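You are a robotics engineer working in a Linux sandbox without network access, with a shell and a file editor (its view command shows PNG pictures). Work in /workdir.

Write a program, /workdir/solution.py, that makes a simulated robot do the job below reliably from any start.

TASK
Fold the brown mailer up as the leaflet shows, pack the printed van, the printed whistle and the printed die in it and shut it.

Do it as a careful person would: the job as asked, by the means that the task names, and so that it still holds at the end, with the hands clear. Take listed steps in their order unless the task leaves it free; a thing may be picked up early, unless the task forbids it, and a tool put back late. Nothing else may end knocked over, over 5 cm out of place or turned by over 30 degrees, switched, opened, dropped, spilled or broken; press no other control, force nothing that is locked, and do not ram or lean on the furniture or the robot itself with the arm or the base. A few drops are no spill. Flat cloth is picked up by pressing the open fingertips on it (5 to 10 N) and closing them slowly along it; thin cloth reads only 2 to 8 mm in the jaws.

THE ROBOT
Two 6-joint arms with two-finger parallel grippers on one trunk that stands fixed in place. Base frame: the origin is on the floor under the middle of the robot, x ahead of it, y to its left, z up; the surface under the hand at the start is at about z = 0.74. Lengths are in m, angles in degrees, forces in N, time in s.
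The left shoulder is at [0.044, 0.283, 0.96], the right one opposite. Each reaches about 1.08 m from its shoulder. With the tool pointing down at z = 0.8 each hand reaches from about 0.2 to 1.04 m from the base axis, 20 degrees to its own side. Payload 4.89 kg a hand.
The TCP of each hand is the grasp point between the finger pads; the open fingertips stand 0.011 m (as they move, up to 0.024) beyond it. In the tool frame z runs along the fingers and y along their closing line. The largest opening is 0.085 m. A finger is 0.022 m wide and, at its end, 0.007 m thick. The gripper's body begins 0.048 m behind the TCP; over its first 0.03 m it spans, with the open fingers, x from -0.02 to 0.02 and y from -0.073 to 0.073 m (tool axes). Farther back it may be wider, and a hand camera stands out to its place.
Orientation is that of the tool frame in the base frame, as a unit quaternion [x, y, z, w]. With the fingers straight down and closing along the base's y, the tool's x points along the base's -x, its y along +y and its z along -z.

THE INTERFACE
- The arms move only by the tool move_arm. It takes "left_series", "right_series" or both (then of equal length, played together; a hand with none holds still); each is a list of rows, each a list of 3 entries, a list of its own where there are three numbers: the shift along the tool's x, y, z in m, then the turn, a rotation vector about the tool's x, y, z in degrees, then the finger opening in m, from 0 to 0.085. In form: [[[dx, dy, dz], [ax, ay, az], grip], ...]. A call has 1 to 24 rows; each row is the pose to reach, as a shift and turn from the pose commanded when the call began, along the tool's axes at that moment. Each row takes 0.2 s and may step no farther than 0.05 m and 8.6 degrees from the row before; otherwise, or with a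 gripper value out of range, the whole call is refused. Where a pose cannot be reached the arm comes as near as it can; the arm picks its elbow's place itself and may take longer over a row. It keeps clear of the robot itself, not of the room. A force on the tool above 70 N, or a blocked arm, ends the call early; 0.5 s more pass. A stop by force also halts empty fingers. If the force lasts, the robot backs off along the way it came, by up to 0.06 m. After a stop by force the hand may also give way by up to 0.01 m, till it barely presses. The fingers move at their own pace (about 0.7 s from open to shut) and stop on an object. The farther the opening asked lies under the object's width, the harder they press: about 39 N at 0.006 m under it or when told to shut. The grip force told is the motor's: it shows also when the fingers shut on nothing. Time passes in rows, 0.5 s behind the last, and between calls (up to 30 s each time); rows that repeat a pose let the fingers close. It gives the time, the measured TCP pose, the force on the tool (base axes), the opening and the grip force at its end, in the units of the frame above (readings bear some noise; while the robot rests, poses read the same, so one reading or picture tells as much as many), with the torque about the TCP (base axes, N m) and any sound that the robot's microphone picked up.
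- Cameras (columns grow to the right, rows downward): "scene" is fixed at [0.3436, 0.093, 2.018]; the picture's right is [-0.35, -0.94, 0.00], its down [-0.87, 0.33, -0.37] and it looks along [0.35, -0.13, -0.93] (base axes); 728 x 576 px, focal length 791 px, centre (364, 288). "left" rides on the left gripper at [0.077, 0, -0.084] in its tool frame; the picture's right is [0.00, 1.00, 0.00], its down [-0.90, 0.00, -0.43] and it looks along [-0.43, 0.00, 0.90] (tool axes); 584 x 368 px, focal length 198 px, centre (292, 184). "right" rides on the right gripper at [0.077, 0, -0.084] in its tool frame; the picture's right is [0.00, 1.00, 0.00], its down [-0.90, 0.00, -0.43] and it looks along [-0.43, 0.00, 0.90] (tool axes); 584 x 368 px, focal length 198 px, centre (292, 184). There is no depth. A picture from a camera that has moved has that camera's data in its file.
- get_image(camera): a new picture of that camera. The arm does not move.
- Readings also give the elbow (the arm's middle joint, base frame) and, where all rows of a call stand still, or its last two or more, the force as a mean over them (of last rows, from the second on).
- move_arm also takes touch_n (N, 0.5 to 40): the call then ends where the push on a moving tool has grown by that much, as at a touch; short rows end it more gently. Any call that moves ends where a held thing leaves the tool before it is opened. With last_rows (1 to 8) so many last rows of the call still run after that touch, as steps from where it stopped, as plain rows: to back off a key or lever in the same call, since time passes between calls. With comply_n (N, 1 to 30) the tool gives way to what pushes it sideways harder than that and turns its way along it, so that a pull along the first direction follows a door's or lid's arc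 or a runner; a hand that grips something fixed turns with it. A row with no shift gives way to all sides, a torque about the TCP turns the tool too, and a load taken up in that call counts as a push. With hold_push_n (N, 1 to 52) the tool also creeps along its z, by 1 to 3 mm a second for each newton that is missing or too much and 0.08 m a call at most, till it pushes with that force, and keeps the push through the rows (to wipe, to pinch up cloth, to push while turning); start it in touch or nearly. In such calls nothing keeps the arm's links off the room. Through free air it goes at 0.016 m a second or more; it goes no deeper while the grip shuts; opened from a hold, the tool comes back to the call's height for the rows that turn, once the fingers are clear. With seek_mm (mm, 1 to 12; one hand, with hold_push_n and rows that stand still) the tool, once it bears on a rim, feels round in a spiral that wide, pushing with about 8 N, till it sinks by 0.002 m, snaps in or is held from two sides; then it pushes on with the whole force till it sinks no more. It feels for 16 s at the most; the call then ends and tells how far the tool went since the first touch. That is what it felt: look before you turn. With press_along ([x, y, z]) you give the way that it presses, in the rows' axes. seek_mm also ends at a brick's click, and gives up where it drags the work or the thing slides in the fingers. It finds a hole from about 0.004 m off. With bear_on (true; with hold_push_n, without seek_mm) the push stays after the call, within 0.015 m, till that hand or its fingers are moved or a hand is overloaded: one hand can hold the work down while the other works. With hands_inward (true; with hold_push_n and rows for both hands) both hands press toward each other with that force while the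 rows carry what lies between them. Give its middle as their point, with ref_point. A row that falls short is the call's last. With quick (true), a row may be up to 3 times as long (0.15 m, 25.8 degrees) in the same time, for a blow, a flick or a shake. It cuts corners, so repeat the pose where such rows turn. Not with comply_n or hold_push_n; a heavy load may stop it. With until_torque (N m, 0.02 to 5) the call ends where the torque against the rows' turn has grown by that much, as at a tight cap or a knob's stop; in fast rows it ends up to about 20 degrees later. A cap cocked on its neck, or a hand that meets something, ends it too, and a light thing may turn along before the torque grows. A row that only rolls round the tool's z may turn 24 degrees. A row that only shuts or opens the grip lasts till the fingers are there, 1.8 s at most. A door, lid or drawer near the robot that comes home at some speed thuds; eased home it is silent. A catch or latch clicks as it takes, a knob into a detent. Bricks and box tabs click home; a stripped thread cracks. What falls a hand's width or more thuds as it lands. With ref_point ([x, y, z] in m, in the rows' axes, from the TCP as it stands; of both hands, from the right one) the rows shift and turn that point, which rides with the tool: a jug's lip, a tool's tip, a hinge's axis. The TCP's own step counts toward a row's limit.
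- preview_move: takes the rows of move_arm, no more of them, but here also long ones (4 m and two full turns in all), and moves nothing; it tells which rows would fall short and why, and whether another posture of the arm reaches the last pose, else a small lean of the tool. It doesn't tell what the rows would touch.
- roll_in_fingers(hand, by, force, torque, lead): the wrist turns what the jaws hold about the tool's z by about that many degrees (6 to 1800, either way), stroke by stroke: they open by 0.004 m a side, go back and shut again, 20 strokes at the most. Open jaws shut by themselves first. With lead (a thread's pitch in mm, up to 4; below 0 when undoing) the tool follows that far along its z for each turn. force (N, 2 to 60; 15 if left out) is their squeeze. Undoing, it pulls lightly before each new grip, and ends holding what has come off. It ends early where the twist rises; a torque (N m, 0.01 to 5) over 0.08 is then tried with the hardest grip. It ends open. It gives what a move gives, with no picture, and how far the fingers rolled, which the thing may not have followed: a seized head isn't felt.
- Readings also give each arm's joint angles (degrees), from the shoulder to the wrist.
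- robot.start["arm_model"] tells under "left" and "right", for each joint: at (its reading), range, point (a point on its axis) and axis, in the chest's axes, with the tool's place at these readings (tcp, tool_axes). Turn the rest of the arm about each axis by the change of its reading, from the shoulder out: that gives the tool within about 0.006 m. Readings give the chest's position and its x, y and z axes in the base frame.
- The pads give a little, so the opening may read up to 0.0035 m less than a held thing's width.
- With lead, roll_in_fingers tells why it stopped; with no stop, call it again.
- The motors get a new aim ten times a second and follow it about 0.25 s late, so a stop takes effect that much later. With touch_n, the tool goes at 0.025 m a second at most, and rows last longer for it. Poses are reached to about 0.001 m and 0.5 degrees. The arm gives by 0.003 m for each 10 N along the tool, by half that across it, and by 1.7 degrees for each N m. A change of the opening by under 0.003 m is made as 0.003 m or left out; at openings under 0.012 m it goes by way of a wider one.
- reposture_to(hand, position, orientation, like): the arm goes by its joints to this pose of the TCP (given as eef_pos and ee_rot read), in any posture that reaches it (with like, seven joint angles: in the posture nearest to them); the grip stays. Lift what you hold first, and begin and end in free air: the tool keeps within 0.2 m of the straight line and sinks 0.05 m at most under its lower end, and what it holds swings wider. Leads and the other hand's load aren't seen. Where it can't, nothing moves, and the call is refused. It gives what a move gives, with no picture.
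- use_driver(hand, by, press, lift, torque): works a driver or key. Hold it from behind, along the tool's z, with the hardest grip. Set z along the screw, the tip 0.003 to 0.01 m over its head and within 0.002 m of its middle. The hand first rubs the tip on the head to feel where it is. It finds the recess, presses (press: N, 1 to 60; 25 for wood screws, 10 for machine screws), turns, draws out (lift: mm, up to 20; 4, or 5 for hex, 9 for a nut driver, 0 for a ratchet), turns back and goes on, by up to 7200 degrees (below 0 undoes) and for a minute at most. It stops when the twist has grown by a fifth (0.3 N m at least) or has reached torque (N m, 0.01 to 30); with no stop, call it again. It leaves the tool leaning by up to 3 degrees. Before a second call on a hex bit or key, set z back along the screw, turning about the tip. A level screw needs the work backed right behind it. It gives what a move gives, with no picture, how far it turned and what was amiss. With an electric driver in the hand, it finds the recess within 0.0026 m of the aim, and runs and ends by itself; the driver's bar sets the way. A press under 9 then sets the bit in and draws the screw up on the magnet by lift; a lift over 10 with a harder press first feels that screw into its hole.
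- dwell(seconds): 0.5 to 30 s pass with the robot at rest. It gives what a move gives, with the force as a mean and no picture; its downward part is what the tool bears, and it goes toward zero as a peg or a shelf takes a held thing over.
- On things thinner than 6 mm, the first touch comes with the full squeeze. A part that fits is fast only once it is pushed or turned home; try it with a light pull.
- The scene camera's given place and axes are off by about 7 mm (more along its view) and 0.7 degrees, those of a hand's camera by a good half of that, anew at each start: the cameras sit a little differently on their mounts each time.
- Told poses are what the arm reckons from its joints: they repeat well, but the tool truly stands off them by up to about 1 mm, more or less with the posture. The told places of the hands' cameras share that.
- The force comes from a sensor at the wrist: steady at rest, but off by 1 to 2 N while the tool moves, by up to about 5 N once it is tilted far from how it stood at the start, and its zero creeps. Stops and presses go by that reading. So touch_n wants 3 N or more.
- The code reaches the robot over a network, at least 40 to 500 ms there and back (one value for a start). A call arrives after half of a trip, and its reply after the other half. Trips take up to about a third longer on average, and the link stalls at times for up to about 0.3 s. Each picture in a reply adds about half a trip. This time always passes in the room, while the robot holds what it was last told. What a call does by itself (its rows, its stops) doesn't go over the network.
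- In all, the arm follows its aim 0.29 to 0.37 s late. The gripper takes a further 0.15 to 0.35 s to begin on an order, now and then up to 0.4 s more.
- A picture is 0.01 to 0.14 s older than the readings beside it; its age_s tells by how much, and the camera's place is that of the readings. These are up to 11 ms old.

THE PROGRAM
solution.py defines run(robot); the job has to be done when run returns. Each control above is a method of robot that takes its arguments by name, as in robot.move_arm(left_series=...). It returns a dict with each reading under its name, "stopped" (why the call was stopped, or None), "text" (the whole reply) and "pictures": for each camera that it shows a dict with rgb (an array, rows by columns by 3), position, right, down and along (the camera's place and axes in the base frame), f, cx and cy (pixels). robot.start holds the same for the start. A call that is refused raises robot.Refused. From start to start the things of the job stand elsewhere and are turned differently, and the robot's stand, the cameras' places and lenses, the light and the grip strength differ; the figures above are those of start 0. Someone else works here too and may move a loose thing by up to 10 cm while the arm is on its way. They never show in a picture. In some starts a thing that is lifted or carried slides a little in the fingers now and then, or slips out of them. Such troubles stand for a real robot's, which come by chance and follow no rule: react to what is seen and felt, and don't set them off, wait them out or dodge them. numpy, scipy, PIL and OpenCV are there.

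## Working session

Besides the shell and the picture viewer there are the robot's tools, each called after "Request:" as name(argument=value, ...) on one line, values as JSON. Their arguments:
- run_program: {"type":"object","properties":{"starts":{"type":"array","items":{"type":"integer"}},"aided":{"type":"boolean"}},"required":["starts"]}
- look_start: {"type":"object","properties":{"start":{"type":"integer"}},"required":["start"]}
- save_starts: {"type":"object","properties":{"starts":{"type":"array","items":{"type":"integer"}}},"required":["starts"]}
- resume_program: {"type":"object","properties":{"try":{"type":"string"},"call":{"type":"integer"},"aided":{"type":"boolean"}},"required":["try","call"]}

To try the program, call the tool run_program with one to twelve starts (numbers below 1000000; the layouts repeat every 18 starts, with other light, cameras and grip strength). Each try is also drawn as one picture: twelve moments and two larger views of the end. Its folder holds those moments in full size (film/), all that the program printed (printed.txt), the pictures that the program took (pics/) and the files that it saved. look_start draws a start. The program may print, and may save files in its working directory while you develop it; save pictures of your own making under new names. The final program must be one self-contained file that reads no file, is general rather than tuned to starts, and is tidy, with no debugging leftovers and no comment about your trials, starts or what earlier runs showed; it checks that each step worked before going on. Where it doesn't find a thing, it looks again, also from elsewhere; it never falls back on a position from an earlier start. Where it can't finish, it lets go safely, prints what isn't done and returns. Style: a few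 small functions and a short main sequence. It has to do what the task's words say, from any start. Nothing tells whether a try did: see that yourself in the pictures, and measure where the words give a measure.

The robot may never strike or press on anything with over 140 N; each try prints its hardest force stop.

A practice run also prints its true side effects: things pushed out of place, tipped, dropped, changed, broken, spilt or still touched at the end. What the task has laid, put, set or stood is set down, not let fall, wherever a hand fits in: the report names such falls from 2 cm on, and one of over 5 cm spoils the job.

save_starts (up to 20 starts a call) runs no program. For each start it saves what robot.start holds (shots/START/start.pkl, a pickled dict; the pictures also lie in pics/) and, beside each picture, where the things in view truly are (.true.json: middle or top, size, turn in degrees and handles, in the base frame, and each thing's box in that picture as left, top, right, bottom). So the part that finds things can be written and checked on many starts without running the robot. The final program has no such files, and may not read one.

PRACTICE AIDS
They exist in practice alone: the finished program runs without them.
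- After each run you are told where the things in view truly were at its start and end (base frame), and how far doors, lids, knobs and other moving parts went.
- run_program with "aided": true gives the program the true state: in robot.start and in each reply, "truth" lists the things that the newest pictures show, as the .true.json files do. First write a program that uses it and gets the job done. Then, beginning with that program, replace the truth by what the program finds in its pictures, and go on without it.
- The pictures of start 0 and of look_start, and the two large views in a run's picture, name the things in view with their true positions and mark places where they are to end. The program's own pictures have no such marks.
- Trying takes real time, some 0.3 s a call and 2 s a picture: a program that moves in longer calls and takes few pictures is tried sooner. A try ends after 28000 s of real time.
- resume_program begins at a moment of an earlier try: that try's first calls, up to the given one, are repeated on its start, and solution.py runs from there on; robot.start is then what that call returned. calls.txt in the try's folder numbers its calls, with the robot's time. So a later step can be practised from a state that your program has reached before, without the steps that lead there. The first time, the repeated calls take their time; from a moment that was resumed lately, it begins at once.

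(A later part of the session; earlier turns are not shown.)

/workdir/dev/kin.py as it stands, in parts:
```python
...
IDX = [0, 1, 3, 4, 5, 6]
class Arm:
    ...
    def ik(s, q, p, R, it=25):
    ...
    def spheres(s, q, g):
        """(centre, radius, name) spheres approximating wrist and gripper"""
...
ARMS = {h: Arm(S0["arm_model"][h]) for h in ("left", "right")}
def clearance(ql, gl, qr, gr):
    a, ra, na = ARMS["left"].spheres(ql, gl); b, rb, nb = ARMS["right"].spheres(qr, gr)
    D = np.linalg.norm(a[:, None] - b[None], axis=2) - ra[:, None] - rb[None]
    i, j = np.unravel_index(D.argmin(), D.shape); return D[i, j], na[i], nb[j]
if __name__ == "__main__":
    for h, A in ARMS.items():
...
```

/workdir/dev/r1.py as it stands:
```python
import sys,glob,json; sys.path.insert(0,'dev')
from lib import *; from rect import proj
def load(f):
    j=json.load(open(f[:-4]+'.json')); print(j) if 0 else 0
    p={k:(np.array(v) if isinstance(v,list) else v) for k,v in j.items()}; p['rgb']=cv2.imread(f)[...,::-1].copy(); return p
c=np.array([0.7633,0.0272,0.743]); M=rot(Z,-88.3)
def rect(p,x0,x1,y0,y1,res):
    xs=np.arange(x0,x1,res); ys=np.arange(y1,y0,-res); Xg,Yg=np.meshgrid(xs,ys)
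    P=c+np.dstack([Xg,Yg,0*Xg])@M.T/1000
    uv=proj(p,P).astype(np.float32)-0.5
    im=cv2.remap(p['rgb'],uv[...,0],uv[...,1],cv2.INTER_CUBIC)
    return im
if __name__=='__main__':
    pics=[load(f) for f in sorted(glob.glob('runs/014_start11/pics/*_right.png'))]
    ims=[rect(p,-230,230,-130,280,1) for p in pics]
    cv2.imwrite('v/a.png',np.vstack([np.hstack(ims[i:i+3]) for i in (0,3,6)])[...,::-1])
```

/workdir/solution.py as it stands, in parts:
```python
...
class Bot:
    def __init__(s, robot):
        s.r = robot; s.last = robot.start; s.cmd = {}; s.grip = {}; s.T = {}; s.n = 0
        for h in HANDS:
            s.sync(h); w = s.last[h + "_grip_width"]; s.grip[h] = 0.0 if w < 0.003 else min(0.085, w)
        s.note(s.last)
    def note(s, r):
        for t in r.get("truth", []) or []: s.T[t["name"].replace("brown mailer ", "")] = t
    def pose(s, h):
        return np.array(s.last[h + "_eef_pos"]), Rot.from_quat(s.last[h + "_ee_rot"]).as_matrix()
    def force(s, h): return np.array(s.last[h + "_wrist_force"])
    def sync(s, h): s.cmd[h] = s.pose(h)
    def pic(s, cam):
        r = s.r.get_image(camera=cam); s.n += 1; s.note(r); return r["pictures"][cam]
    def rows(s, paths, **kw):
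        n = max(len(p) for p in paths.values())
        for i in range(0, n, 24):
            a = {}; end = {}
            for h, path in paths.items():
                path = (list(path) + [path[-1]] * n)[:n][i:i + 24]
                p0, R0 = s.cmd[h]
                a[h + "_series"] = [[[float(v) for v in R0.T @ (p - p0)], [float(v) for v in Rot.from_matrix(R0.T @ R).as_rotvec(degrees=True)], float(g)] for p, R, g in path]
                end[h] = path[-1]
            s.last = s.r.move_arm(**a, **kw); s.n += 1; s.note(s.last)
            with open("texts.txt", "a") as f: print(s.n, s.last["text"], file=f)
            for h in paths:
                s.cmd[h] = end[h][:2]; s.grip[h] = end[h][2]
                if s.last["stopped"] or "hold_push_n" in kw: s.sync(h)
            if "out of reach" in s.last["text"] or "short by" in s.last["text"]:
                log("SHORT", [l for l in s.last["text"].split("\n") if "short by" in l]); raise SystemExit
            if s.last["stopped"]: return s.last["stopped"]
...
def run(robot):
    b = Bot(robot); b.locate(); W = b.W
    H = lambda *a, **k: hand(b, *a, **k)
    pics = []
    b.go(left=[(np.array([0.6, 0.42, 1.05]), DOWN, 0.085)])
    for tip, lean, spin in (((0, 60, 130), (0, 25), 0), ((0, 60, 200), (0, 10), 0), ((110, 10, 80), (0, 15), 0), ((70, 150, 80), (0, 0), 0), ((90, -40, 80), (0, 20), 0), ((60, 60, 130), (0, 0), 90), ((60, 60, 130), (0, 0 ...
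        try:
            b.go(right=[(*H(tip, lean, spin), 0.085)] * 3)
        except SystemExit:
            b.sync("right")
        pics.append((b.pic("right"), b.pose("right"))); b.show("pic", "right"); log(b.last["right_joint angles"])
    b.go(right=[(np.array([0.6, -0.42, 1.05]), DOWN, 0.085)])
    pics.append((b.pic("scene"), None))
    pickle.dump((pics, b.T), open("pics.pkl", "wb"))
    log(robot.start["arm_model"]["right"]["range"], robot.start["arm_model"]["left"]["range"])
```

View /workdir/v/a.png

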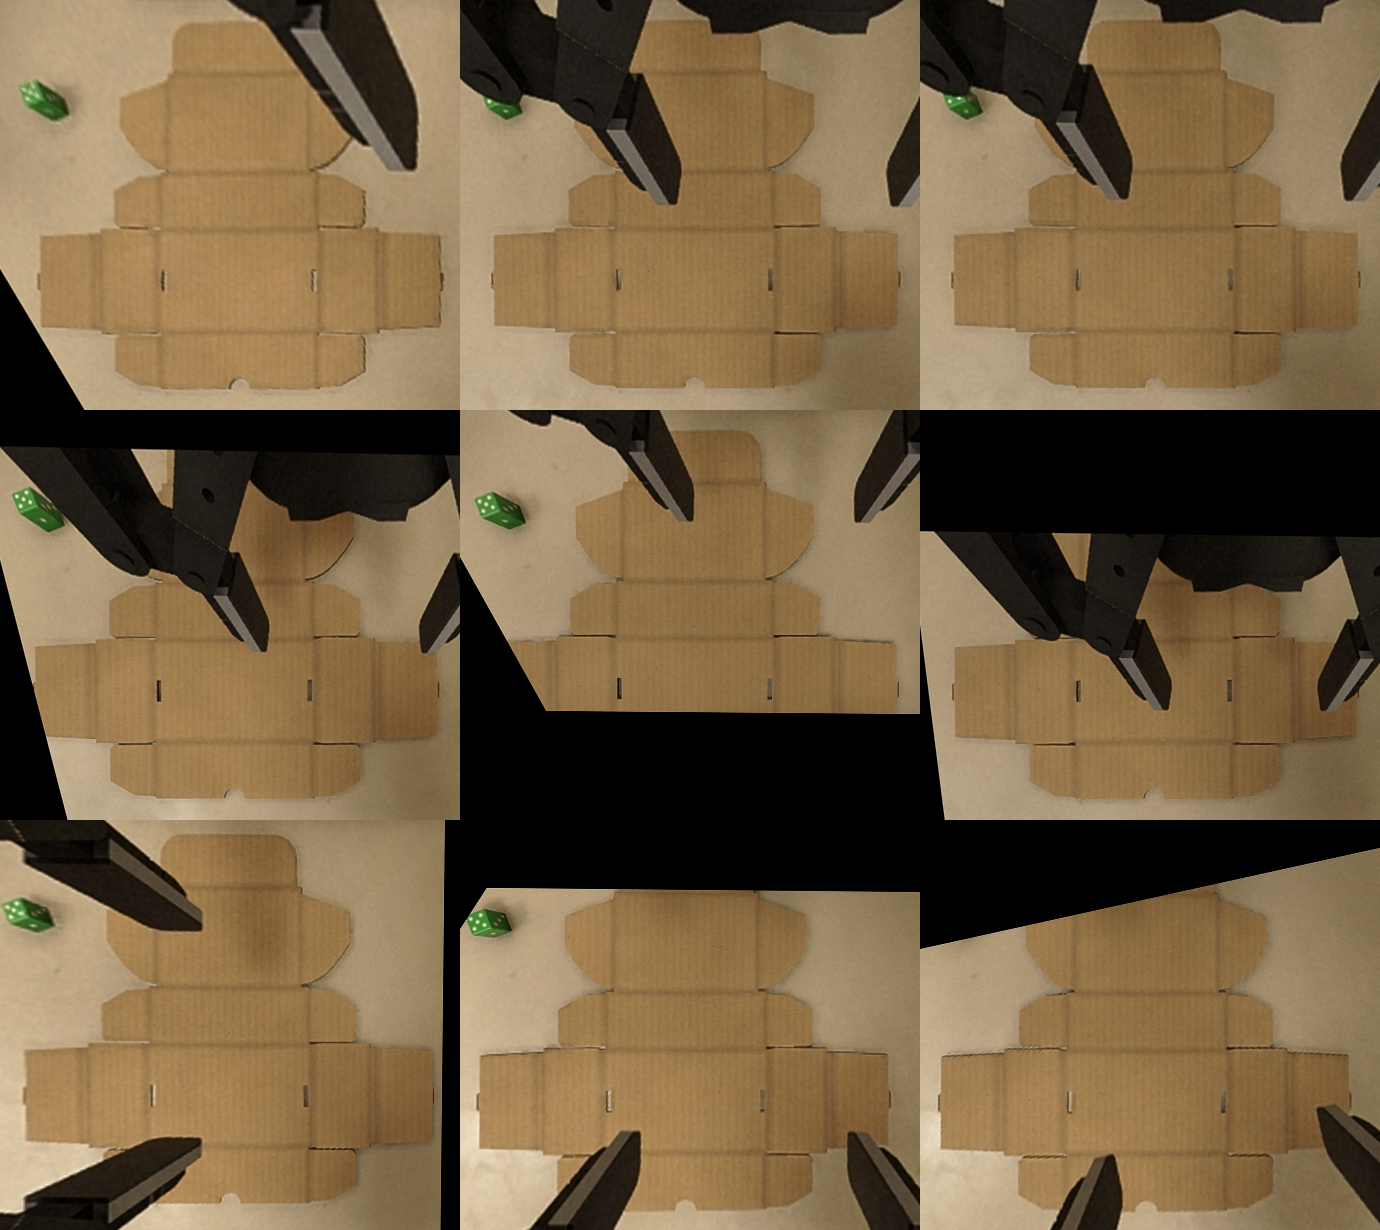

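```bash
cd /workdir && cat > dev/r2.py <<'EOF'
from r1 import *
import r1
pics=[load(f) for f in sorted(glob.glob('runs/014_start11/pics/*_right.png'))]
r1.c=r1.c+r1.M@np.array([0.0045,0.0,0])
res=0.3
im=rect(pics[1],-20,220,-120,275,res).copy()
im2=rect(pics[4],-20,220,-120,275,res).copy()
for I in (im,im2):
  for x in range(-20,220,20):
    u=int(round((x+20)/res)); I[::6,u]=(0,0,255); cv2.putText(I,str(x),(u+2,I.shape[0]-4),0,0.4,(0,0,255))
  for y in range(-100,275,20):
    v=int(round((275-y)/res)); I[v,::6]=(0,0,255); cv2.putText(I,str(y),(I.shape[1]-35,v-2),0,0.4,(0,0,255))
cv2.imwrite('v/a.png',np.hstack([im,im2])[...,::-1])
EOF
cd /workdir && PYTHONPATH=dev python dev/r2.py
```

```text
Traceback (most recent call last):
  File "/workdir/dev/r2.py", line 1, in <module>
    from r1 import *
  File "/workdir/dev/r1.py", line 2, in <module>
    from lib import *; from rect import proj
    ^^^^^^^^^^^^^^^^^
  File "/workdir/dev/lib.py", line 1, in <module>
    import numpy as np, cv2, pickle, time
ModuleNotFoundError: No module named 'cv2'
```

View /workdir/v/a.png

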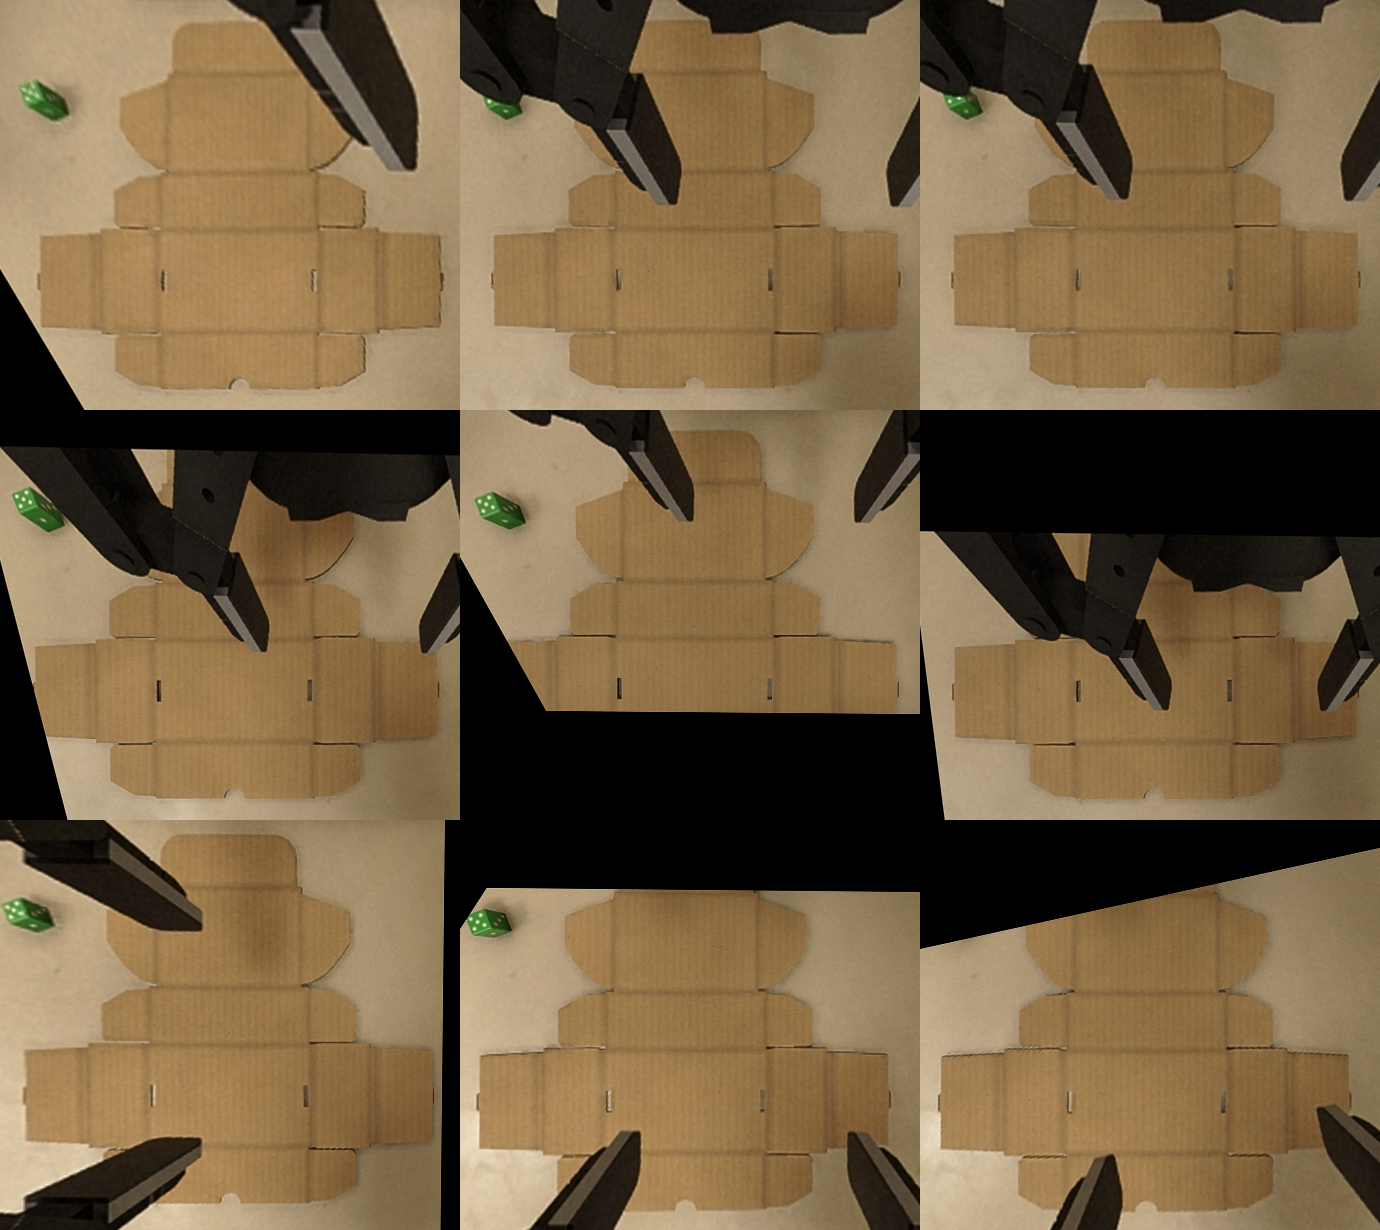

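```bash
cd /workdir && rm v/a.png && python dev/r2.py && ls v
```

```text
a.png
all0.png
all1.png
blank.png
leaf.png
```

View /workdir/v/a.png

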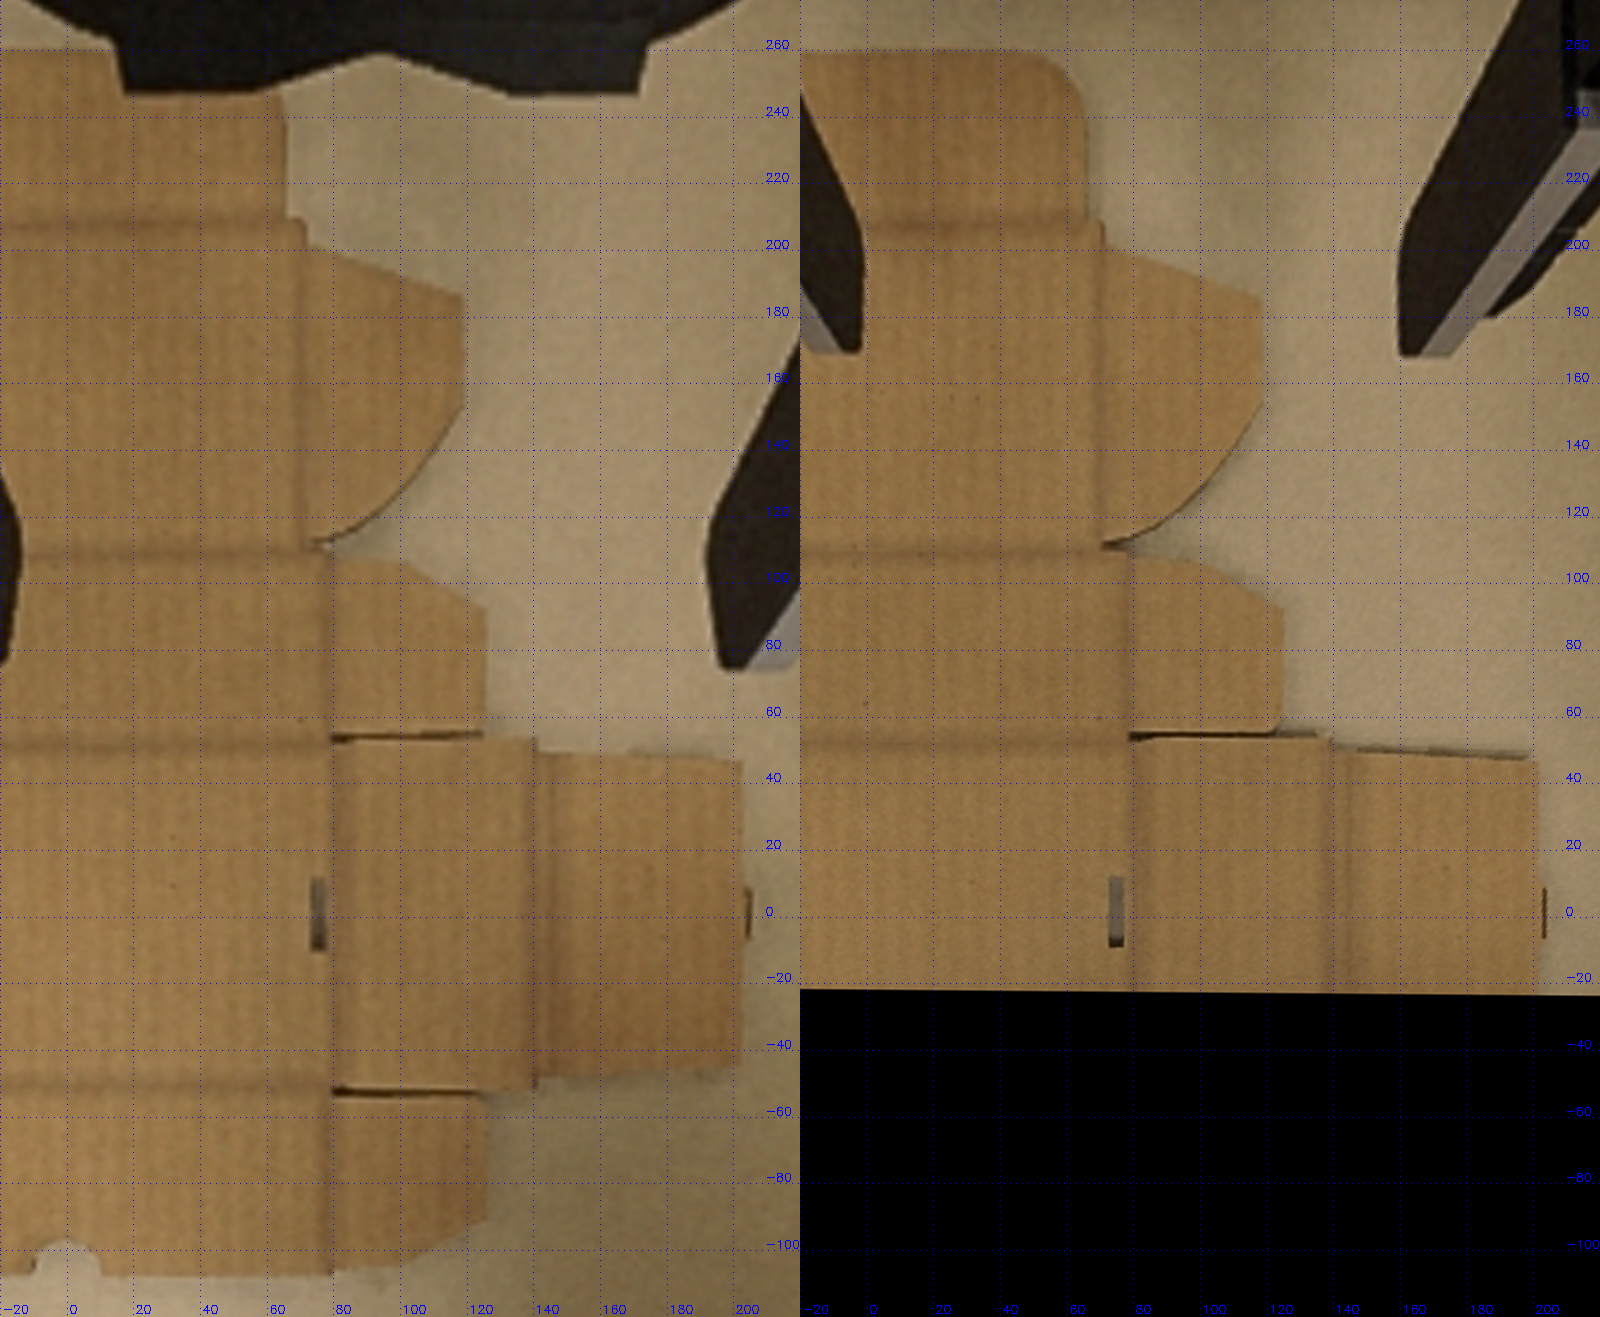

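```bash
cd /workdir && cat > dev/core.py <<'EOF'
import numpy as np, cv2, pickle
from scipy.spatial.transform import Rotation

X, Y, Z = np.eye(3)
HANDS = {1: "right", -1: "left"}
TO_BASE = np.column_stack([-Y, X, Z])      # the table frame (mm; right, ahead, up) in the robot's base frame
TABLE = np.array([0, 0, 0.74])

def sin(a): return np.sin(np.radians(a))
def cos(a): return np.cos(np.radians(a))
def rot(vec): return Rotation.from_rotvec(np.asarray(vec, float), degrees=True).as_matrix()
def rotvec(R): return Rotation.from_matrix(R).as_rotvec(degrees=True)
def wrap(a): return (a + 180) % 360 - 180

class Failed(Exception):
    pass

def reach(gap):
    return 57.15 * np.sqrt(1 - (gap / 114.3 - 0.106) ** 2) - 32.6

def axes(lean, spin):
    return rot([-lean[1], lean[0], 0]) @ rot(spin * Z) @ np.column_stack([-Y, -X, -Z])

def tool_pose(w):
    R = axes(w[3:5], w[5])
    return w[:3] - reach(w[6]) * R[:, 2], R

class Place:
    """A frame that lies on the table: origin, turn and (side = -1) mirrored in x."""
    def __init__(self, x=0, y=0, turn=0, side=1):
        self.origin, self.turn, self.side = np.array([x, y, 0.0]), turn, side
        self.R = rot(turn * Z) @ np.diag([side, 1, 1])
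    def point(self, p): return self.origin + np.asarray(p, float) @ self.R.T
    def local(self, p): return (np.asarray(p, float) - self.origin) @ self.R
    def seen_from(self, side): return Place(*self.origin[:2], self.turn, side)
    def way(self, tip, lean=(0, 0), spin=0, gap=0):
        return np.r_[self.point(tip), self.R[:2, :2] @ lean, self.side * spin + self.turn, gap]

class Arms:
    def __init__(self, robot):
        self.robot, self.reply, self.aim = robot, robot.start, {}
        self.T = {}; self.n = 0; self.note(robot.start)
        for side in HANDS:
            gap = self.read(side, "grip_width") * 1000
            self.aim[side] = self.measured(side, 0 if gap < 3 else min(gap, 85))
    def note(self, r):
        for t in r.get("truth", []) or []: self.T[t["name"].replace("brown mailer ", "")] = dict(t, n=self.n)
    def read(self, side, name): return np.array(self.reply[f"{HANDS[side]}_{name}"])
    def force(self, side): return self.read(side, "wrist_force") @ TO_BASE
    def measured(self, side, gap):
        R = TO_BASE.T @ Rotation.from_quat(self.read(side, "ee_rot")).as_matrix()
        tip = (self.read(side, "eef_pos") - TABLE) @ TO_BASE * 1000 + reach(gap) * R[:, 2]
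        lean = -R[:2, 2] / (np.hypot(*R[:2, 2]) + 1e-9) * np.degrees(np.arccos(np.clip(-R[2, 2], -1, 1)))
        joints = self.read(side, "joint angles")
        near = joints[0] - joints[-1]
        spin = near + wrap(-rotvec(axes(lean, 0).T @ R)[2] - near)
        return np.r_[tip, lean, spin, gap]
    def rows(self, side, ways, step, turn):
        out, last = [], self.aim[side]
        for w in ways:
            d = w - last
            angle = np.linalg.norm(d[3:5]) + abs(d[5])
            n = int(max((np.linalg.norm(d[:3]) + 0.45 * angle) / step, angle / turn, abs(d[6]) / 20)) + 1
            out += [last + d * (k + 1) / n for k in range(n)]
            last = w
        return out
    def move(self, ways, step=35, turn=7, rest=0, **options):
        paths = {side: self.rows(side, w, step, turn) for side, w in ways.items()}
        count = max(map(len, paths.values())) + rest
        for first in range(0, count, 24):
            series = {}
            for side, path in paths.items():
                part = (path + path[-1:] * count)[:count][first:first + 24]
                p0, R0 = tool_pose(self.aim[side])
                series[HANDS[side] + "_series"] = [[((p - p0) @ R0 / 1000).tolist(), rotvec(R0.T @ R).tolist(), float(np.clip(w[6], 0, 85)) / 1000]
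                                                   for w in part for p, R in [tool_pose(w)]]
                self.aim[side] = part[-1]
            self.reply = self.robot.move_arm(**series, **options); self.n += 1
            with open("texts.txt", "a") as f: print(self.n, self.reply["text"], file=f)
            short = "short by" in self.reply["text"]
            if short or self.reply["stopped"] or "hold_push_n" in options:
                for side in paths:
                    self.aim[side] = self.measured(side, self.aim[side][6])
            if short:
                raise Failed([l for l in self.reply["text"].split("\n") if "short by" in l])
            if self.reply["stopped"]:
                if "touch_n" not in options: raise Failed(self.reply["stopped"])
                return True
        return False
    def go(self, side, *ways, **options): return self.move({side: ways}, **options)
    def shifted(self, side, shift): return self.aim[side] + np.r_[shift, 0, 0, 0, 0]
    def touch(self, side, depth, force=4):
        return self.go(side, self.shifted(side, -depth * Z), touch_n=force)
    def hold(self, side, force):
        if not self.touch(side, 25): raise Failed("nothing to hold")
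        down = -tool_pose(self.aim[side])[1][2]
        self.go(side, self.aim[side], rest=4, hold_push_n=force, bear_on=True, press_along=down.tolist())
    def lift(self, side, height): self.go(side, self.shifted(side, (height - self.aim[side][2]) * Z))
    def picture(self, camera):
        r = self.robot.get_image(camera=camera); self.n += 1; self.note(r); return r["pictures"][camera]
EOF
cat > dev/aid.py <<'EOF'
np.set_printoptions(suppress=True, linewidth=220)
def log(*a):
    with open("log.txt", "a") as f: print(*a, file=f)
def true_place(arms, name="brown mailer"):
    m = arms.T[name]; return Place(-m["centre"][1] * 1000, m["centre"][0] * 1000, wrap(m["yaw"] + 90))
def show(arms, box, tag, cams=(), sides=(1, -1)):
    o = f"[{arms.n}] {tag} t={arms.reply['clock']}"
    for s in sides:
        m = arms.measured(s, arms.aim[s][6])
        o += f" |{HANDS[s][0]} {np.round(box.seen_from(1).local(m[:3]))} e={np.round(m[:3] - arms.aim[s][:3], 1)} F={np.round(arms.force(s))} w={arms.read(s, 'grip_width') * 1000:.1f}"
    extra = [l for l in arms.reply["text"].split("\n") if l and not l.startswith(("left", "right", "chest", "clock"))]
    log(o, [e[:150] for e in extra] if extra else "")
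    n = arms.n
    for c in cams: arms.picture(c)
    if cams:
        m = arms.T["brown mailer"]
        log("     ", " ".join("".join(w[0] for w in k.split()) + f"={t['now']:.0f}" + ("" if t["n"] > n else "?") for k, t in sorted(arms.T.items()) if "now" in t and abs(t["now"]) > 0.5), "|", m["centre"], m["yaw"], m["tilt"], "" if m["n"] > n else "?")
def guarded(f):
    def run(robot):
        arms = Arms(robot)
        try: f(arms)
        except Failed as e:
            log("FAILED", arms.n, e, arms.reply["left_joint angles"], arms.reply["right_joint angles"]); show(arms, true_place(arms), "end", ("scene", "left", "right"))
    return run
EOF
cat > dev/steps.py <<'EOF'
STATION = Place(80, 645)

def cage_ways(box, diagonal, swap, slack, height):
    ways = {}
    for side in HANDS:
        k = side * swap
        ways[side] = box.way((k * (131 + slack), k * diagonal * (64 + slack), height), spin=0 if swap > 0 else -180 * np.sign(box.turn))
    return ways

def cage(arms, box, goal, diagonal=1):
    arms.move({s: [cage_ways(box, diagonal, 1, 8, h)[s] for h in (60, 8)] for s in HANDS})
    level = {}
    for s in HANDS:
        arms.touch(s, 15); level[s] = arms.aim[s][2]
    log("level", level)
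    places = [Place(*(box.origin + (goal.origin - box.origin) * t)[:2], box.turn + (goal.turn - box.turn) * t) for t in np.linspace(0, 1, 20)]
    arms.move({s: [cage_ways(box, diagonal, 1, 0, level[s])[s]] for s in HANDS}, step=3)
    arms.move({s: [cage_ways(p, diagonal, 1, 0, level[s])[s] for p in places] for s in HANDS}, rest=2)
    show(arms, goal, "caged")
    arms.move({s: [cage_ways(goal, diagonal, 1, 5, h)[s] for h in (level[s], level[s] + 1, 80)] for s in HANDS})

def pushing(point, normal, lean, spin):
    """Where the shut fingertips stand when their foremost edge is on the face through `point`."""
    R = axes(lean, spin)
    return np.asarray(point) + normal * (1.5 + 11 * abs(normal @ R[:, 0]) + 4.5 * abs(normal @ R[:, 1]))

def wall_way(box, end, x, angle, lean, spin, radius=45):
    out = np.array([0, end * cos(angle), sin(angle)])
    normal = np.array([0, end * sin(angle), -cos(angle)])
    R = axes(lean, spin)
    face = max(0, (57 - radius) * (normal @ R[:, 2]) / max(0.3, abs(out @ R[:, 2])))
    return box.way(pushing(np.array([x, end * 51.5, 1.5]) + radius * out, normal, lean, spin) + face * normal, lean, spin)

def fold_back_wall(arms, box, top=163):
    lean = (-20, -52)
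    arms.move({-1: [box.way((15, -28, h), lean) for h in (60, 20)], 1: [box.way((30, 200, 60), spin=90), box.way((30, 278, 40), spin=180), box.way((30, 278, 8), spin=180)]})
    arms.hold(-1, 25); show(arms, box, "hold")
    arms.touch(1, 15); z = arms.aim[1][2]
    edge = lambda y, dz: box.way((30, 51.5 + y + 11, z + dz), spin=180)
    arms.go(1, edge(205, 0), step=2, rest=1); show(arms, box, "edge")
    arms.go(1, *[edge(*p) for p in ((205, 2), (204.5, 6), (203.5, 15), (201, 30), (195, 52), (185, 76), (170, 102))], rest=1); show(arms, box, "lift", ("scene",))
    arms.go(1, *[edge(*p) for p in ((150, 124), (125, 142), (95, 152), (80, 150))], rest=1); show(arms, box, "lift", ("scene",))
    arms.go(1, box.way((30, 51.5 + 85, 100), (0, 15), 180), box.way((30, 51.5 + 62, 40), (0, 25), 180), rest=1); show(arms, box, "down", ("scene",))
    way = lambda a: wall_way(box, 1, 30, a, (10, np.interp(a, [90, 150], [25, 0])), 180)
    arms.go(1, *map(way, range(50, 91, 5)), rest=1); show(arms, box, "90", ("scene",))
    arms.go(1, *map(way, range(90, 131, 5)), rest=1); show(arms, box, "130", ("scene",))
    arms.go(1, *map(way, np.linspace(130, top, 8)), rest=2); show(arms, box, "top", ("scene", "left", "right"))
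    arms.go(1, *map(way, np.linspace(top, 65, 18)), box.way((100, 140, 60), (25, 20), 180)); show(arms, box, "free", ("scene", "left"))
    arms.move({-1: [box.way((15, -50, 60), lean), box.way((-60, -60, 120), (-20, -10))], 1: [box.way((220, 100, 150), (10, 0), 150), box.way((200, -60, 150), (10, -10), 0)]})

def fold_front_wall(arms, box, top=163):
    lean = (-35, -3)
    arms.move({-1: [box.way((-5, 22, h), lean, -20) for h in (80, 15)], 1: [box.way((30, -150, h), (10, -45), 0) for h in (60, -20)]})
    arms.hold(-1, 25); show(arms, box, "hold")
    way = lambda a: wall_way(box, -1, 25, a, (10, np.interp(a, [90, 160], [-45, -25])), 0)
    arms.go(1, *map(way, range(-15, 91, 5)), rest=1); show(arms, box, "90", ("scene", "right"))
    arms.go(1, *map(way, np.linspace(90, top, 14)), rest=2); show(arms, box, "top", ("scene", "right"))
    arms.go(1, *map(way, np.linspace(top, 65, 18)), box.way((100, -120, 100), (10, -20))); show(arms, box, "free", ("scene", "right"))
    arms.go(-1, box.way((-20, 10, 70), lean), box.way((-100, -60, 120), (-10, -10)))
EOF
cat > dev/t1.py <<'EOF'
@guarded
def run(arms):
    box = true_place(arms)
    cage(arms, box, STATION); box = STATION
    show(arms, box, "placed", ("left",))
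    fold_back_wall(arms, box)
    show(arms, box, "back", ("right",))
    fold_front_wall(arms, box)
    show(arms, box, "front", ("right", "left", "scene"))
EOF
cat > mk.sh <<'EOF'
#!/bin/sh
cat dev/core.py dev/aid.py dev/steps.py dev/$1.py > solution.py
EOF
chmod +x mk.sh; ./mk.sh t1
cat > dev/dry.py <<'EOF'
"""Dry run of solution.py: kinematics only (reach, joint limits, arm-arm clearance, table clearance)."""
import sys, os, pickle, numpy as np, json
sys.path.insert(0, "/workdir/dev")
from kin import *
class Fake:
    class Refused(Exception): pass
    def __init__(s, start=11):
        s.start = pickle.load(open(f"/workdir/shots/{start}/start.pkl", "rb"))
        s.truth = json.load(open(f"/workdir/shots/{start}/pics/000_scene.true.json"))["things"]
        s.start["truth"] = s.truth; s.n = 0; s.t = 0
        s.q = {h: np.radians(np.array(s.start[h + "_joint angles"])[IDX]) for h in ARMS}; s.g = {h: 0.085 for h in ARMS}
        s.cmd = {h: (np.array(s.start[h + "_eef_pos"]), Rot.from_quat(s.start[h + "_ee_rot"]).as_matrix()) for h in ARMS}
    def reply(s, stopped=None):
        r = {"clock": round(s.t, 1), "stopped": stopped, "text": "", "truth": s.truth, "pictures": s.start["pictures"]}
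        for h in ARMS:
            j = np.zeros(7); j[IDX] = np.degrees(s.q[h])
            r.update({h + "_eef_pos": s.cmd[h][0], h + "_ee_rot": Rot.from_matrix(s.cmd[h][1]).as_quat(), h + "_wrist_force": [0, 0, 0], h + "_grip_width": s.g[h], h + "_joint angles": j})
        return r
    def get_image(s, camera): s.n += 1; return s.reply()
    def move_arm(s, left_series=None, right_series=None, **kw):
        s.n += 1; ser = {h: v for h, v in (("left", left_series), ("right", right_series)) if v}
        base = dict(s.cmd); worst = (1, 0, 0); notes = {}; stopped = None
        for i in range(len(next(iter(ser.values())))):
            s.t += 0.2
            for h, rows in ser.items():
                d, a, g = rows[i]; p0, R0 = base[h]; p, R = p0 + R0 @ d, R0 @ Rot.from_rotvec(a, degrees=True).as_matrix()
                if np.linalg.norm(p - s.cmd[h][0]) > 0.05 or np.degrees(Rot.from_matrix(R.T @ s.cmd[h][1]).magnitude()) > 8.6: notes["step"] = i
                s.q[h], e, ea = ARMS[h].ik(s.q[h], p, R); s.cmd[h] = (p, R); s.g[h] = g; q = np.degrees(s.q[h])
                if e > 0.001 or ea > 0.5: notes[h + " short"] = (i, round(e * 1000), round(ea), np.round(q))
                elif q[2] < 12 or abs(q[5]) > 171 or not 15 < q[4] < 165: notes[h + " limit"] = (i, np.round(q))
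                c, r, nm = ARMS[h].spheres(s.q[h], g); low = np.where(c[:, 0] + r > 0.585, c[:, 2] - r - 0.74, 1); low[[n == "pad" for n in nm]] = 1
                if low.min() < 0.002: notes[h + " low"] = (i, nm[low.argmin()], round(low.min() * 1000))
                if "touch_n" in kw and p[2] + 0.0242 * R[2, 2] - 0.011 * abs(R[2, 0]) < 0.7405:
                    s.cmd[h] = (p + [0, 0, 0.741 - (p[2] + 0.0242 * R[2, 2] - 0.011 * abs(R[2, 0]))], R); stopped = "touch"; notes.pop(h + " low", None)
            worst = min(worst, clearance(s.q["left"], s.g["left"], s.q["right"], s.g["right"]))
            if stopped: break
        if worst[0] < 0.025: notes["arms"] = (round(worst[0] * 1000), *worst[1:])
        if notes: print(s.n, notes)
        return s.reply(stopped)
if __name__ == "__main__":
    os.makedirs("/tmp/dry", exist_ok=True); src = open("/workdir/solution.py").read(); os.chdir("/tmp/dry")
    for f in ("log.txt", "texts.txt"): open(f, "w").close()
    ns = {}; exec(src, ns); ns["run"](Fake(int(sys.argv[1]) if len(sys.argv) > 1 else 11))
    print(" ".join(" ".join(l.split()[:2]) for l in open("log.txt") if l.startswith(("[", "FAIL"))))
EOF
python dev/dry.py
```

```text
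20 {'right limit': (10, array([  10.,   53.,   59.,   89.,   76., -173.]))}
22 {'right limit': (4, array([  10.,   46.,   74.,  104.,   77., -171.]))}
28 {'right limit': (17, array([   9.,   56.,   55.,   88.,   76., -173.])), 'right short': (20, 0, 10, array([  -0.,   56.,   54.,   89.,   66., -175.]))}
31 {'right short': (1, 0, 2, array([  -1.,   49.,   63.,   96.,   69., -175.])), 'right limit': (2, array([  -2.,   46.,   67.,   99.,   71., -173.]))}
40 {'arms': (20, 'link', 'link')}
43 {'arms': (20, 'link', 'link')}
[5] caged [6] placed [11] hold [13] edge [14] lift [16] lift [18] down [20] 90 [22] 130 [24] top [28] free [32] back [36] hold [37] 90 [40] top [43] free [46] front
```

```bash
cd /workdir && python - <<'EOF'
s=open('dev/steps.py').read()
s=s.replace("(10, np.interp(a, [90, 150], [25, 0])), 180)","(10, np.interp(a, [90, 150], [25, 0])), 174)").replace("box.way((100, 140, 60), (25, 20), 180)","box.way((100, 140, 60), (25, 20), 160)").replace("(10, 0), 150)","(10, 0), 120)")
open('dev/steps.py','w').write(s)
EOF
./mk.sh t1; python dev/dry.py
```

```text
40 {'arms': (20, 'link', 'link')}
43 {'arms': (20, 'link', 'link')}
[5] caged [6] placed [11] hold [13] edge [14] lift [16] lift [18] down [20] 90 [22] 130 [24] top [28] free [32] back [36] hold [37] 90 [40] top [43] free [46] front
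```

Request:
run_program(starts=[11], aided=true)

```text
start 11: the program ran to its end; ended at 80 s after 49 calls; force stops 0; side effects: none; picture: runs/015_start11/film.png
truly, at the start (base frame, m): brown mailer middle [0.763, 0.027, 0.741], turned -89.0 degrees; printed van middle [0.847, -0.341, 0.75], turned -175.0 degrees; brown mailer inside top [0.767, 0.027, 0.743], turned -89.0 degrees; printed whistle middle [0.988, -0.289, 0.748], turned -148.0 degrees; printed die middle [0.934, 0.219, 0.75], turned 23.0 degrees; brown mailer left front ear middle [0.682, 0.128, 0.741], turned to -0.0 degrees (shut 90.0, open 0.0); brown mailer left inner wall middle [0.759, 0.204, 0.741], turned to -0.0 degrees (shut 90.0, open 0.0); brown mailer left wall top middle [0.76, 0.172, 0.741], turned to -0.0 degrees (shut 90.0, open 0.0); nozzle middle [0.775, 0.335, 0.761], turned -90.0 degrees; brown mailer left outer wall middle [0.761, 0.14, 0.741], turned to -0.0 degrees (shut 90.0, open 0.0); nozzle holder middle [0.771, 0.335, 0.749], turned -90.0 degrees; brown mailer right inner wall middle [0.768, -0.149, 0.741], turned to -0.0 degrees (shut 90.0, open 0.0); brown mailer front wall middle [0.683, 0.025, 0.741], turned to 0.0 degrees (shut 90.0, open 0.0); brown mailer right wall top middle [0.767, -0.118, 0.741], turned to -0.0 degrees (shut 90.0, open 0.0); brown mailer left back ear middle [0.84, 0.132, 0.741], turned to 0.0 degrees (shut 90.0, open 0.0); silicone sock middle [0.715, 0.47, 0.757], turned 0.0 degrees
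truly, at the end (base frame, m): brown mailer middle [0.642, -0.079, 0.741], turned -88.0 degrees; printed van middle [0.847, -0.341, 0.75], turned -175.0 degrees; brown mailer inside top [0.646, -0.079, 0.743], turned -88.0 degrees; printed whistle middle [0.988, -0.289, 0.748], turned -148.0 degrees; printed die middle [0.934, 0.219, 0.75], turned 23.0 degrees; brown mailer left front ear middle [0.573, 0.019, 0.767], turned to -27.7 degrees (shut 90.0, open 0.0); brown mailer right front ear middle [0.579, -0.181, 0.767], turned to -27.7 degrees (shut 90.0, open 0.0); brown mailer left outer wall middle [0.638, 0.033, 0.742], turned to 0.0 degrees (shut 90.0, open 0.0); brown mailer front wall middle [0.586, -0.081, 0.77], turned to 81.5 degrees (shut 90.0, open 0.0); brown mailer left wall top middle [0.637, 0.066, 0.742], turned to 0.0 degrees (shut 90.0, open 0.0); brown mailer left inner wall middle [0.637, 0.097, 0.742], turned to 0.0 degrees (shut 90.0, open 0.0); brown mailer left lid wing middle [0.736, 0.017, 0.81], turned to -5.7 degrees (shut 90.0, open 0.0); brown mailer right outer wall middle [0.645, -0.191, 0.742], turned to 0.1 degrees (shut 90.0, open 0.0); brown mailer tuck flap middle [0.729, -0.077, 0.883], turned to -21.8 degrees (shut 90.0, open 0.0); brown mailer right wall top middle [0.646, -0.224, 0.742], turned to 0.0 degrees (shut 90.0, open 0.0); brown mailer left back ear middle [0.716, 0.026, 0.751], turned to 0.1 degrees (shut 90.0, open 0.0)
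truly, parts that move: brown mailer left front ear turns from 90 (shut) to 0 (open) degrees: -0 at the start, -58.2 to 0.3 on the way, -27.7 at the end; brown mailer left inner wall turns from 90 (shut) to 0 (open) degrees: -0 at the start, -0 to -0 on the way, 0 at the end; brown mailer left wall top turns from 90 (shut) to 0 (open) degrees: -0 at the start, -0 to -0 on the way, 0 at the end; brown mailer left outer wall turns from 90 (shut) to 0 (open) degrees: -0 at the start, -0 to 0.4 on the way, 0 at the end; brown mailer right inner wall turns from 90 (shut) to 0 (open) degrees: -0 at the start, -0 to -0 on the way, 0 at the end; brown mailer front wall turns from 90 (shut) to 0 (open) degrees: 0 at the start, 0 to 155.3 on the way, 81.5 at the end; brown mailer right wall top turns from 90 (shut) to 0 (open) degrees: -0 at the start, -0 to -0 on the way, 0 at the end; brown mailer left back ear turns from 90 (shut) to 0 (open) degrees: 0 at the start, 0 to 0.1 on the way, 0.1 at the end
```

```bash
cd /workdir && cat > last.sh <<'EOF'
#!/bin/sh
d=$(ls -d runs/* | tail -1); echo $d; cut -c1-${1:-260} $d/log.txt; tail -5 $d/printed.txt
EOF
chmod +x last.sh; ./last.sh
```

```text
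runs/015_start11
level {1: np.float64(-0.22797586330950637), -1: np.float64(-0.027927408230102202)}
[5] caged t=12.4 |r [133.  65.   0.] e=[1.7 0.6 0.3] F=[3. 2. 0.] w=0.0 |l [-132.  -64.    0.] e=[-1.  -0.3  0.2] F=[-4. -2.  2.] w=0.0 
[6] placed t=14.1 |r [136.  69.  80.] e=[-0.2 -0.   0.1] F=[-0. -0.  1.] w=0.0 |l [-136.  -69.   80.] e=[ 0.1 -0.1 -0.1] F=[ 0. -1. -1.] w=0.0 
       | [0.645, -0.08, 0.742] -90.0 0 
[11] hold t=24.2 |r [ 30. 278.   8.] e=[ 0.3 -0.4  0.5] F=[0. 0. 1.] w=0.0 |l [ 15. -28.  12.] e=[0. 0. 0.] F=[-3. -0. 26.] w=0.0 
[13] edge t=27.5 |r [ 30. 272.   0.] e=[0.5 4.  0.4] F=[-0. 11.  0.] w=0.0 |l [ 15. -28.  12.] e=[ 0.  -0.3 -0.1] F=[-3. -1. 26.] w=0.0 
[14] lift t=29.9 |r [ 30. 234. 103.] e=[0.5 1.8 1.5] F=[0. 6. 3.] w=0.0 |l [ 15. -29.  12.] e=[-0.  -0.9 -0.1] F=[-3. -2. 25.] w=0.0 
      bw=5 l=32 tf=10 | [0.644, -0.081, 0.741] -90.0 0 
[16] lift t=31.7 |r [ 30. 143. 150.] e=[ 0.   0.2 -0.2] F=[-1.  1.  0.] w=0.0 |l [ 15. -29.  12.] e=[ 0.  -0.9 -0.1] F=[-2. -2. 26.] w=0.0 
      bw=9 l=70 tf=6 | [0.644, -0.081, 0.741] -90.0 0 
[18] down t=33.7 |r [ 31. 114.  40.] e=[0.6 1.  0.4] F=[1. 4. 2.] w=0.0 |l [ 15. -29.  12.] e=[-0.  -0.9 -0.1] F=[-2. -2. 26.] w=0.0 
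      bw=2 l=95 tf=1 | [0.644, -0.081, 0.741] -90.0 0 
[20] 90 t=37.0 |r [30. 64. 47.] e=[0.3 0.5 0.6] F=[0. 4. 2.] w=0.0 |l [ 15. -29.  12.] e=[-0.  -0.8 -0.1] F=[-2. -2. 26.] w=0.0 
      bw=9 l=135 tf=1 | [0.644, -0.081, 0.741] -90.0 0 
[22] 130 t=39.8 |r [30. 32. 45.] e=[-0.4  2.2  3.1] F=[1. 4. 6.] w=0.0 |l [ 15. -29.  12.] e=[ 0.  -0.8 -0.1] F=[-2. -2. 26.] w=0.0 
      bw=35 llw=-5 l=138 rlw=-5 tf=1 | [0.644, -0.081, 0.741] -90.0 0 
[24] top t=42.7 |r [30. 12. 31.] e=[-0.1  2.4 11.3] F=[ 2. -2. 24.] w=0.0 |l [ 16. -29.  12.] e=[ 0.1 -1.3 -0.2] F=[-2. -3. 26.] w=0.0 
      bw=53 llw=-16 l=143 rlw=-16 tf=-49 | [0.644, -0.081, 0.741] -90.0 0 
[28] free t=48.4 |r [100. 141.  60.] e=[-0.1  0.9 -0.2] F=[0. 1. 0.] w=0.0 |l [ 16. -29.  12.] e=[ 0.1 -1.1 -0.1] F=[-2. -3. 25.] w=0.0 
      bw=19 llw=-16? l=85 rlw=-6 tf=-22 | [0.644, -0.081, 0.741] -90.0 0 
[32] back t=56.1 |r [201. -59. 150.] e=[ 0.6  0.9 -0.4] F=[-0. -0.  1.] w=0.0 |l [-59. -58. 110.] e=[ 0.7  2.1 -9.9] F=[ 0. -0.  1.] w=0.0 
      bw=19 llw=-6 l=84 rlw=-6? tf=-22 | [0.641, -0.08, 0.741] -90.0 0 
[36] hold t=61.7 |r [  30. -149.  -20.] e=[0.4 0.5 0.4] F=[-1. -2.  1.] w=0.0 |l [-5. 22.  6.] e=[0. 0. 0.] F=[-2. -5. 25.] w=0.0 
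[37] 90 t=67.2 |r [ 25. -61.  47.] e=[0.4 0.5 0.9] F=[-1. -5.  0.] w=0.0 |l [-5. 24.  6.] e=[-0.2  1.3 -0.1] F=[-3. -2. 24.] w=0.0 
      bw=19 fw=91 llw=-6 l=84 rlw=-6? tf=-22? | [0.643, -0.08, 0.741] -89.0 0 
[40] top t=71.4 |r [ 26. -10.  23.] e=[ 0.7 -0.8  4.5] F=[ 0. -7. 10.] w=0.0 |l [-5. 25.  6.] e=[-0.3  2.7 -0. ] F=[ 0.  2. 25.] w=0.0 
      bw=19 fw=155 lfe=-58 llw=-6 l=84 rfe=-58 rlw=-6? tf=-22? | [0.645, -0.08, 0.741] -89.0 0 
[43] free t=76.8 |r [ 100. -119.  100.] e=[0.2 0.7 0.4] F=[-1. -1.  0.] w=0.0 |l [-5. 25.  6.] e=[-0.3  2.7 -0. ] F=[-0.  1. 26.] w=0.0 
      bw=19 fw=82 lfe=-28 llw=-6 l=84 rfe=-28 rlw=-6? tf=-22 | [0.645, -0.08, 0.741] -89.0 0 
[46] front t=79.3 |r [ 100. -119.  100.] e=[0.2 1.  0.4] F=[-1. -1.  1.] w=0.0 |l [-98. -61. 110.] e=[  1.7  -0.6 -10. ] F=[-0. -0.  0.] w=0.0 
      bw=19? fw=82 lfe=-28 llw=-6 l=84? rfe=-28 rlw=-6? tf=-22 | [0.642, -0.079, 0.741] -88.0 0 
```

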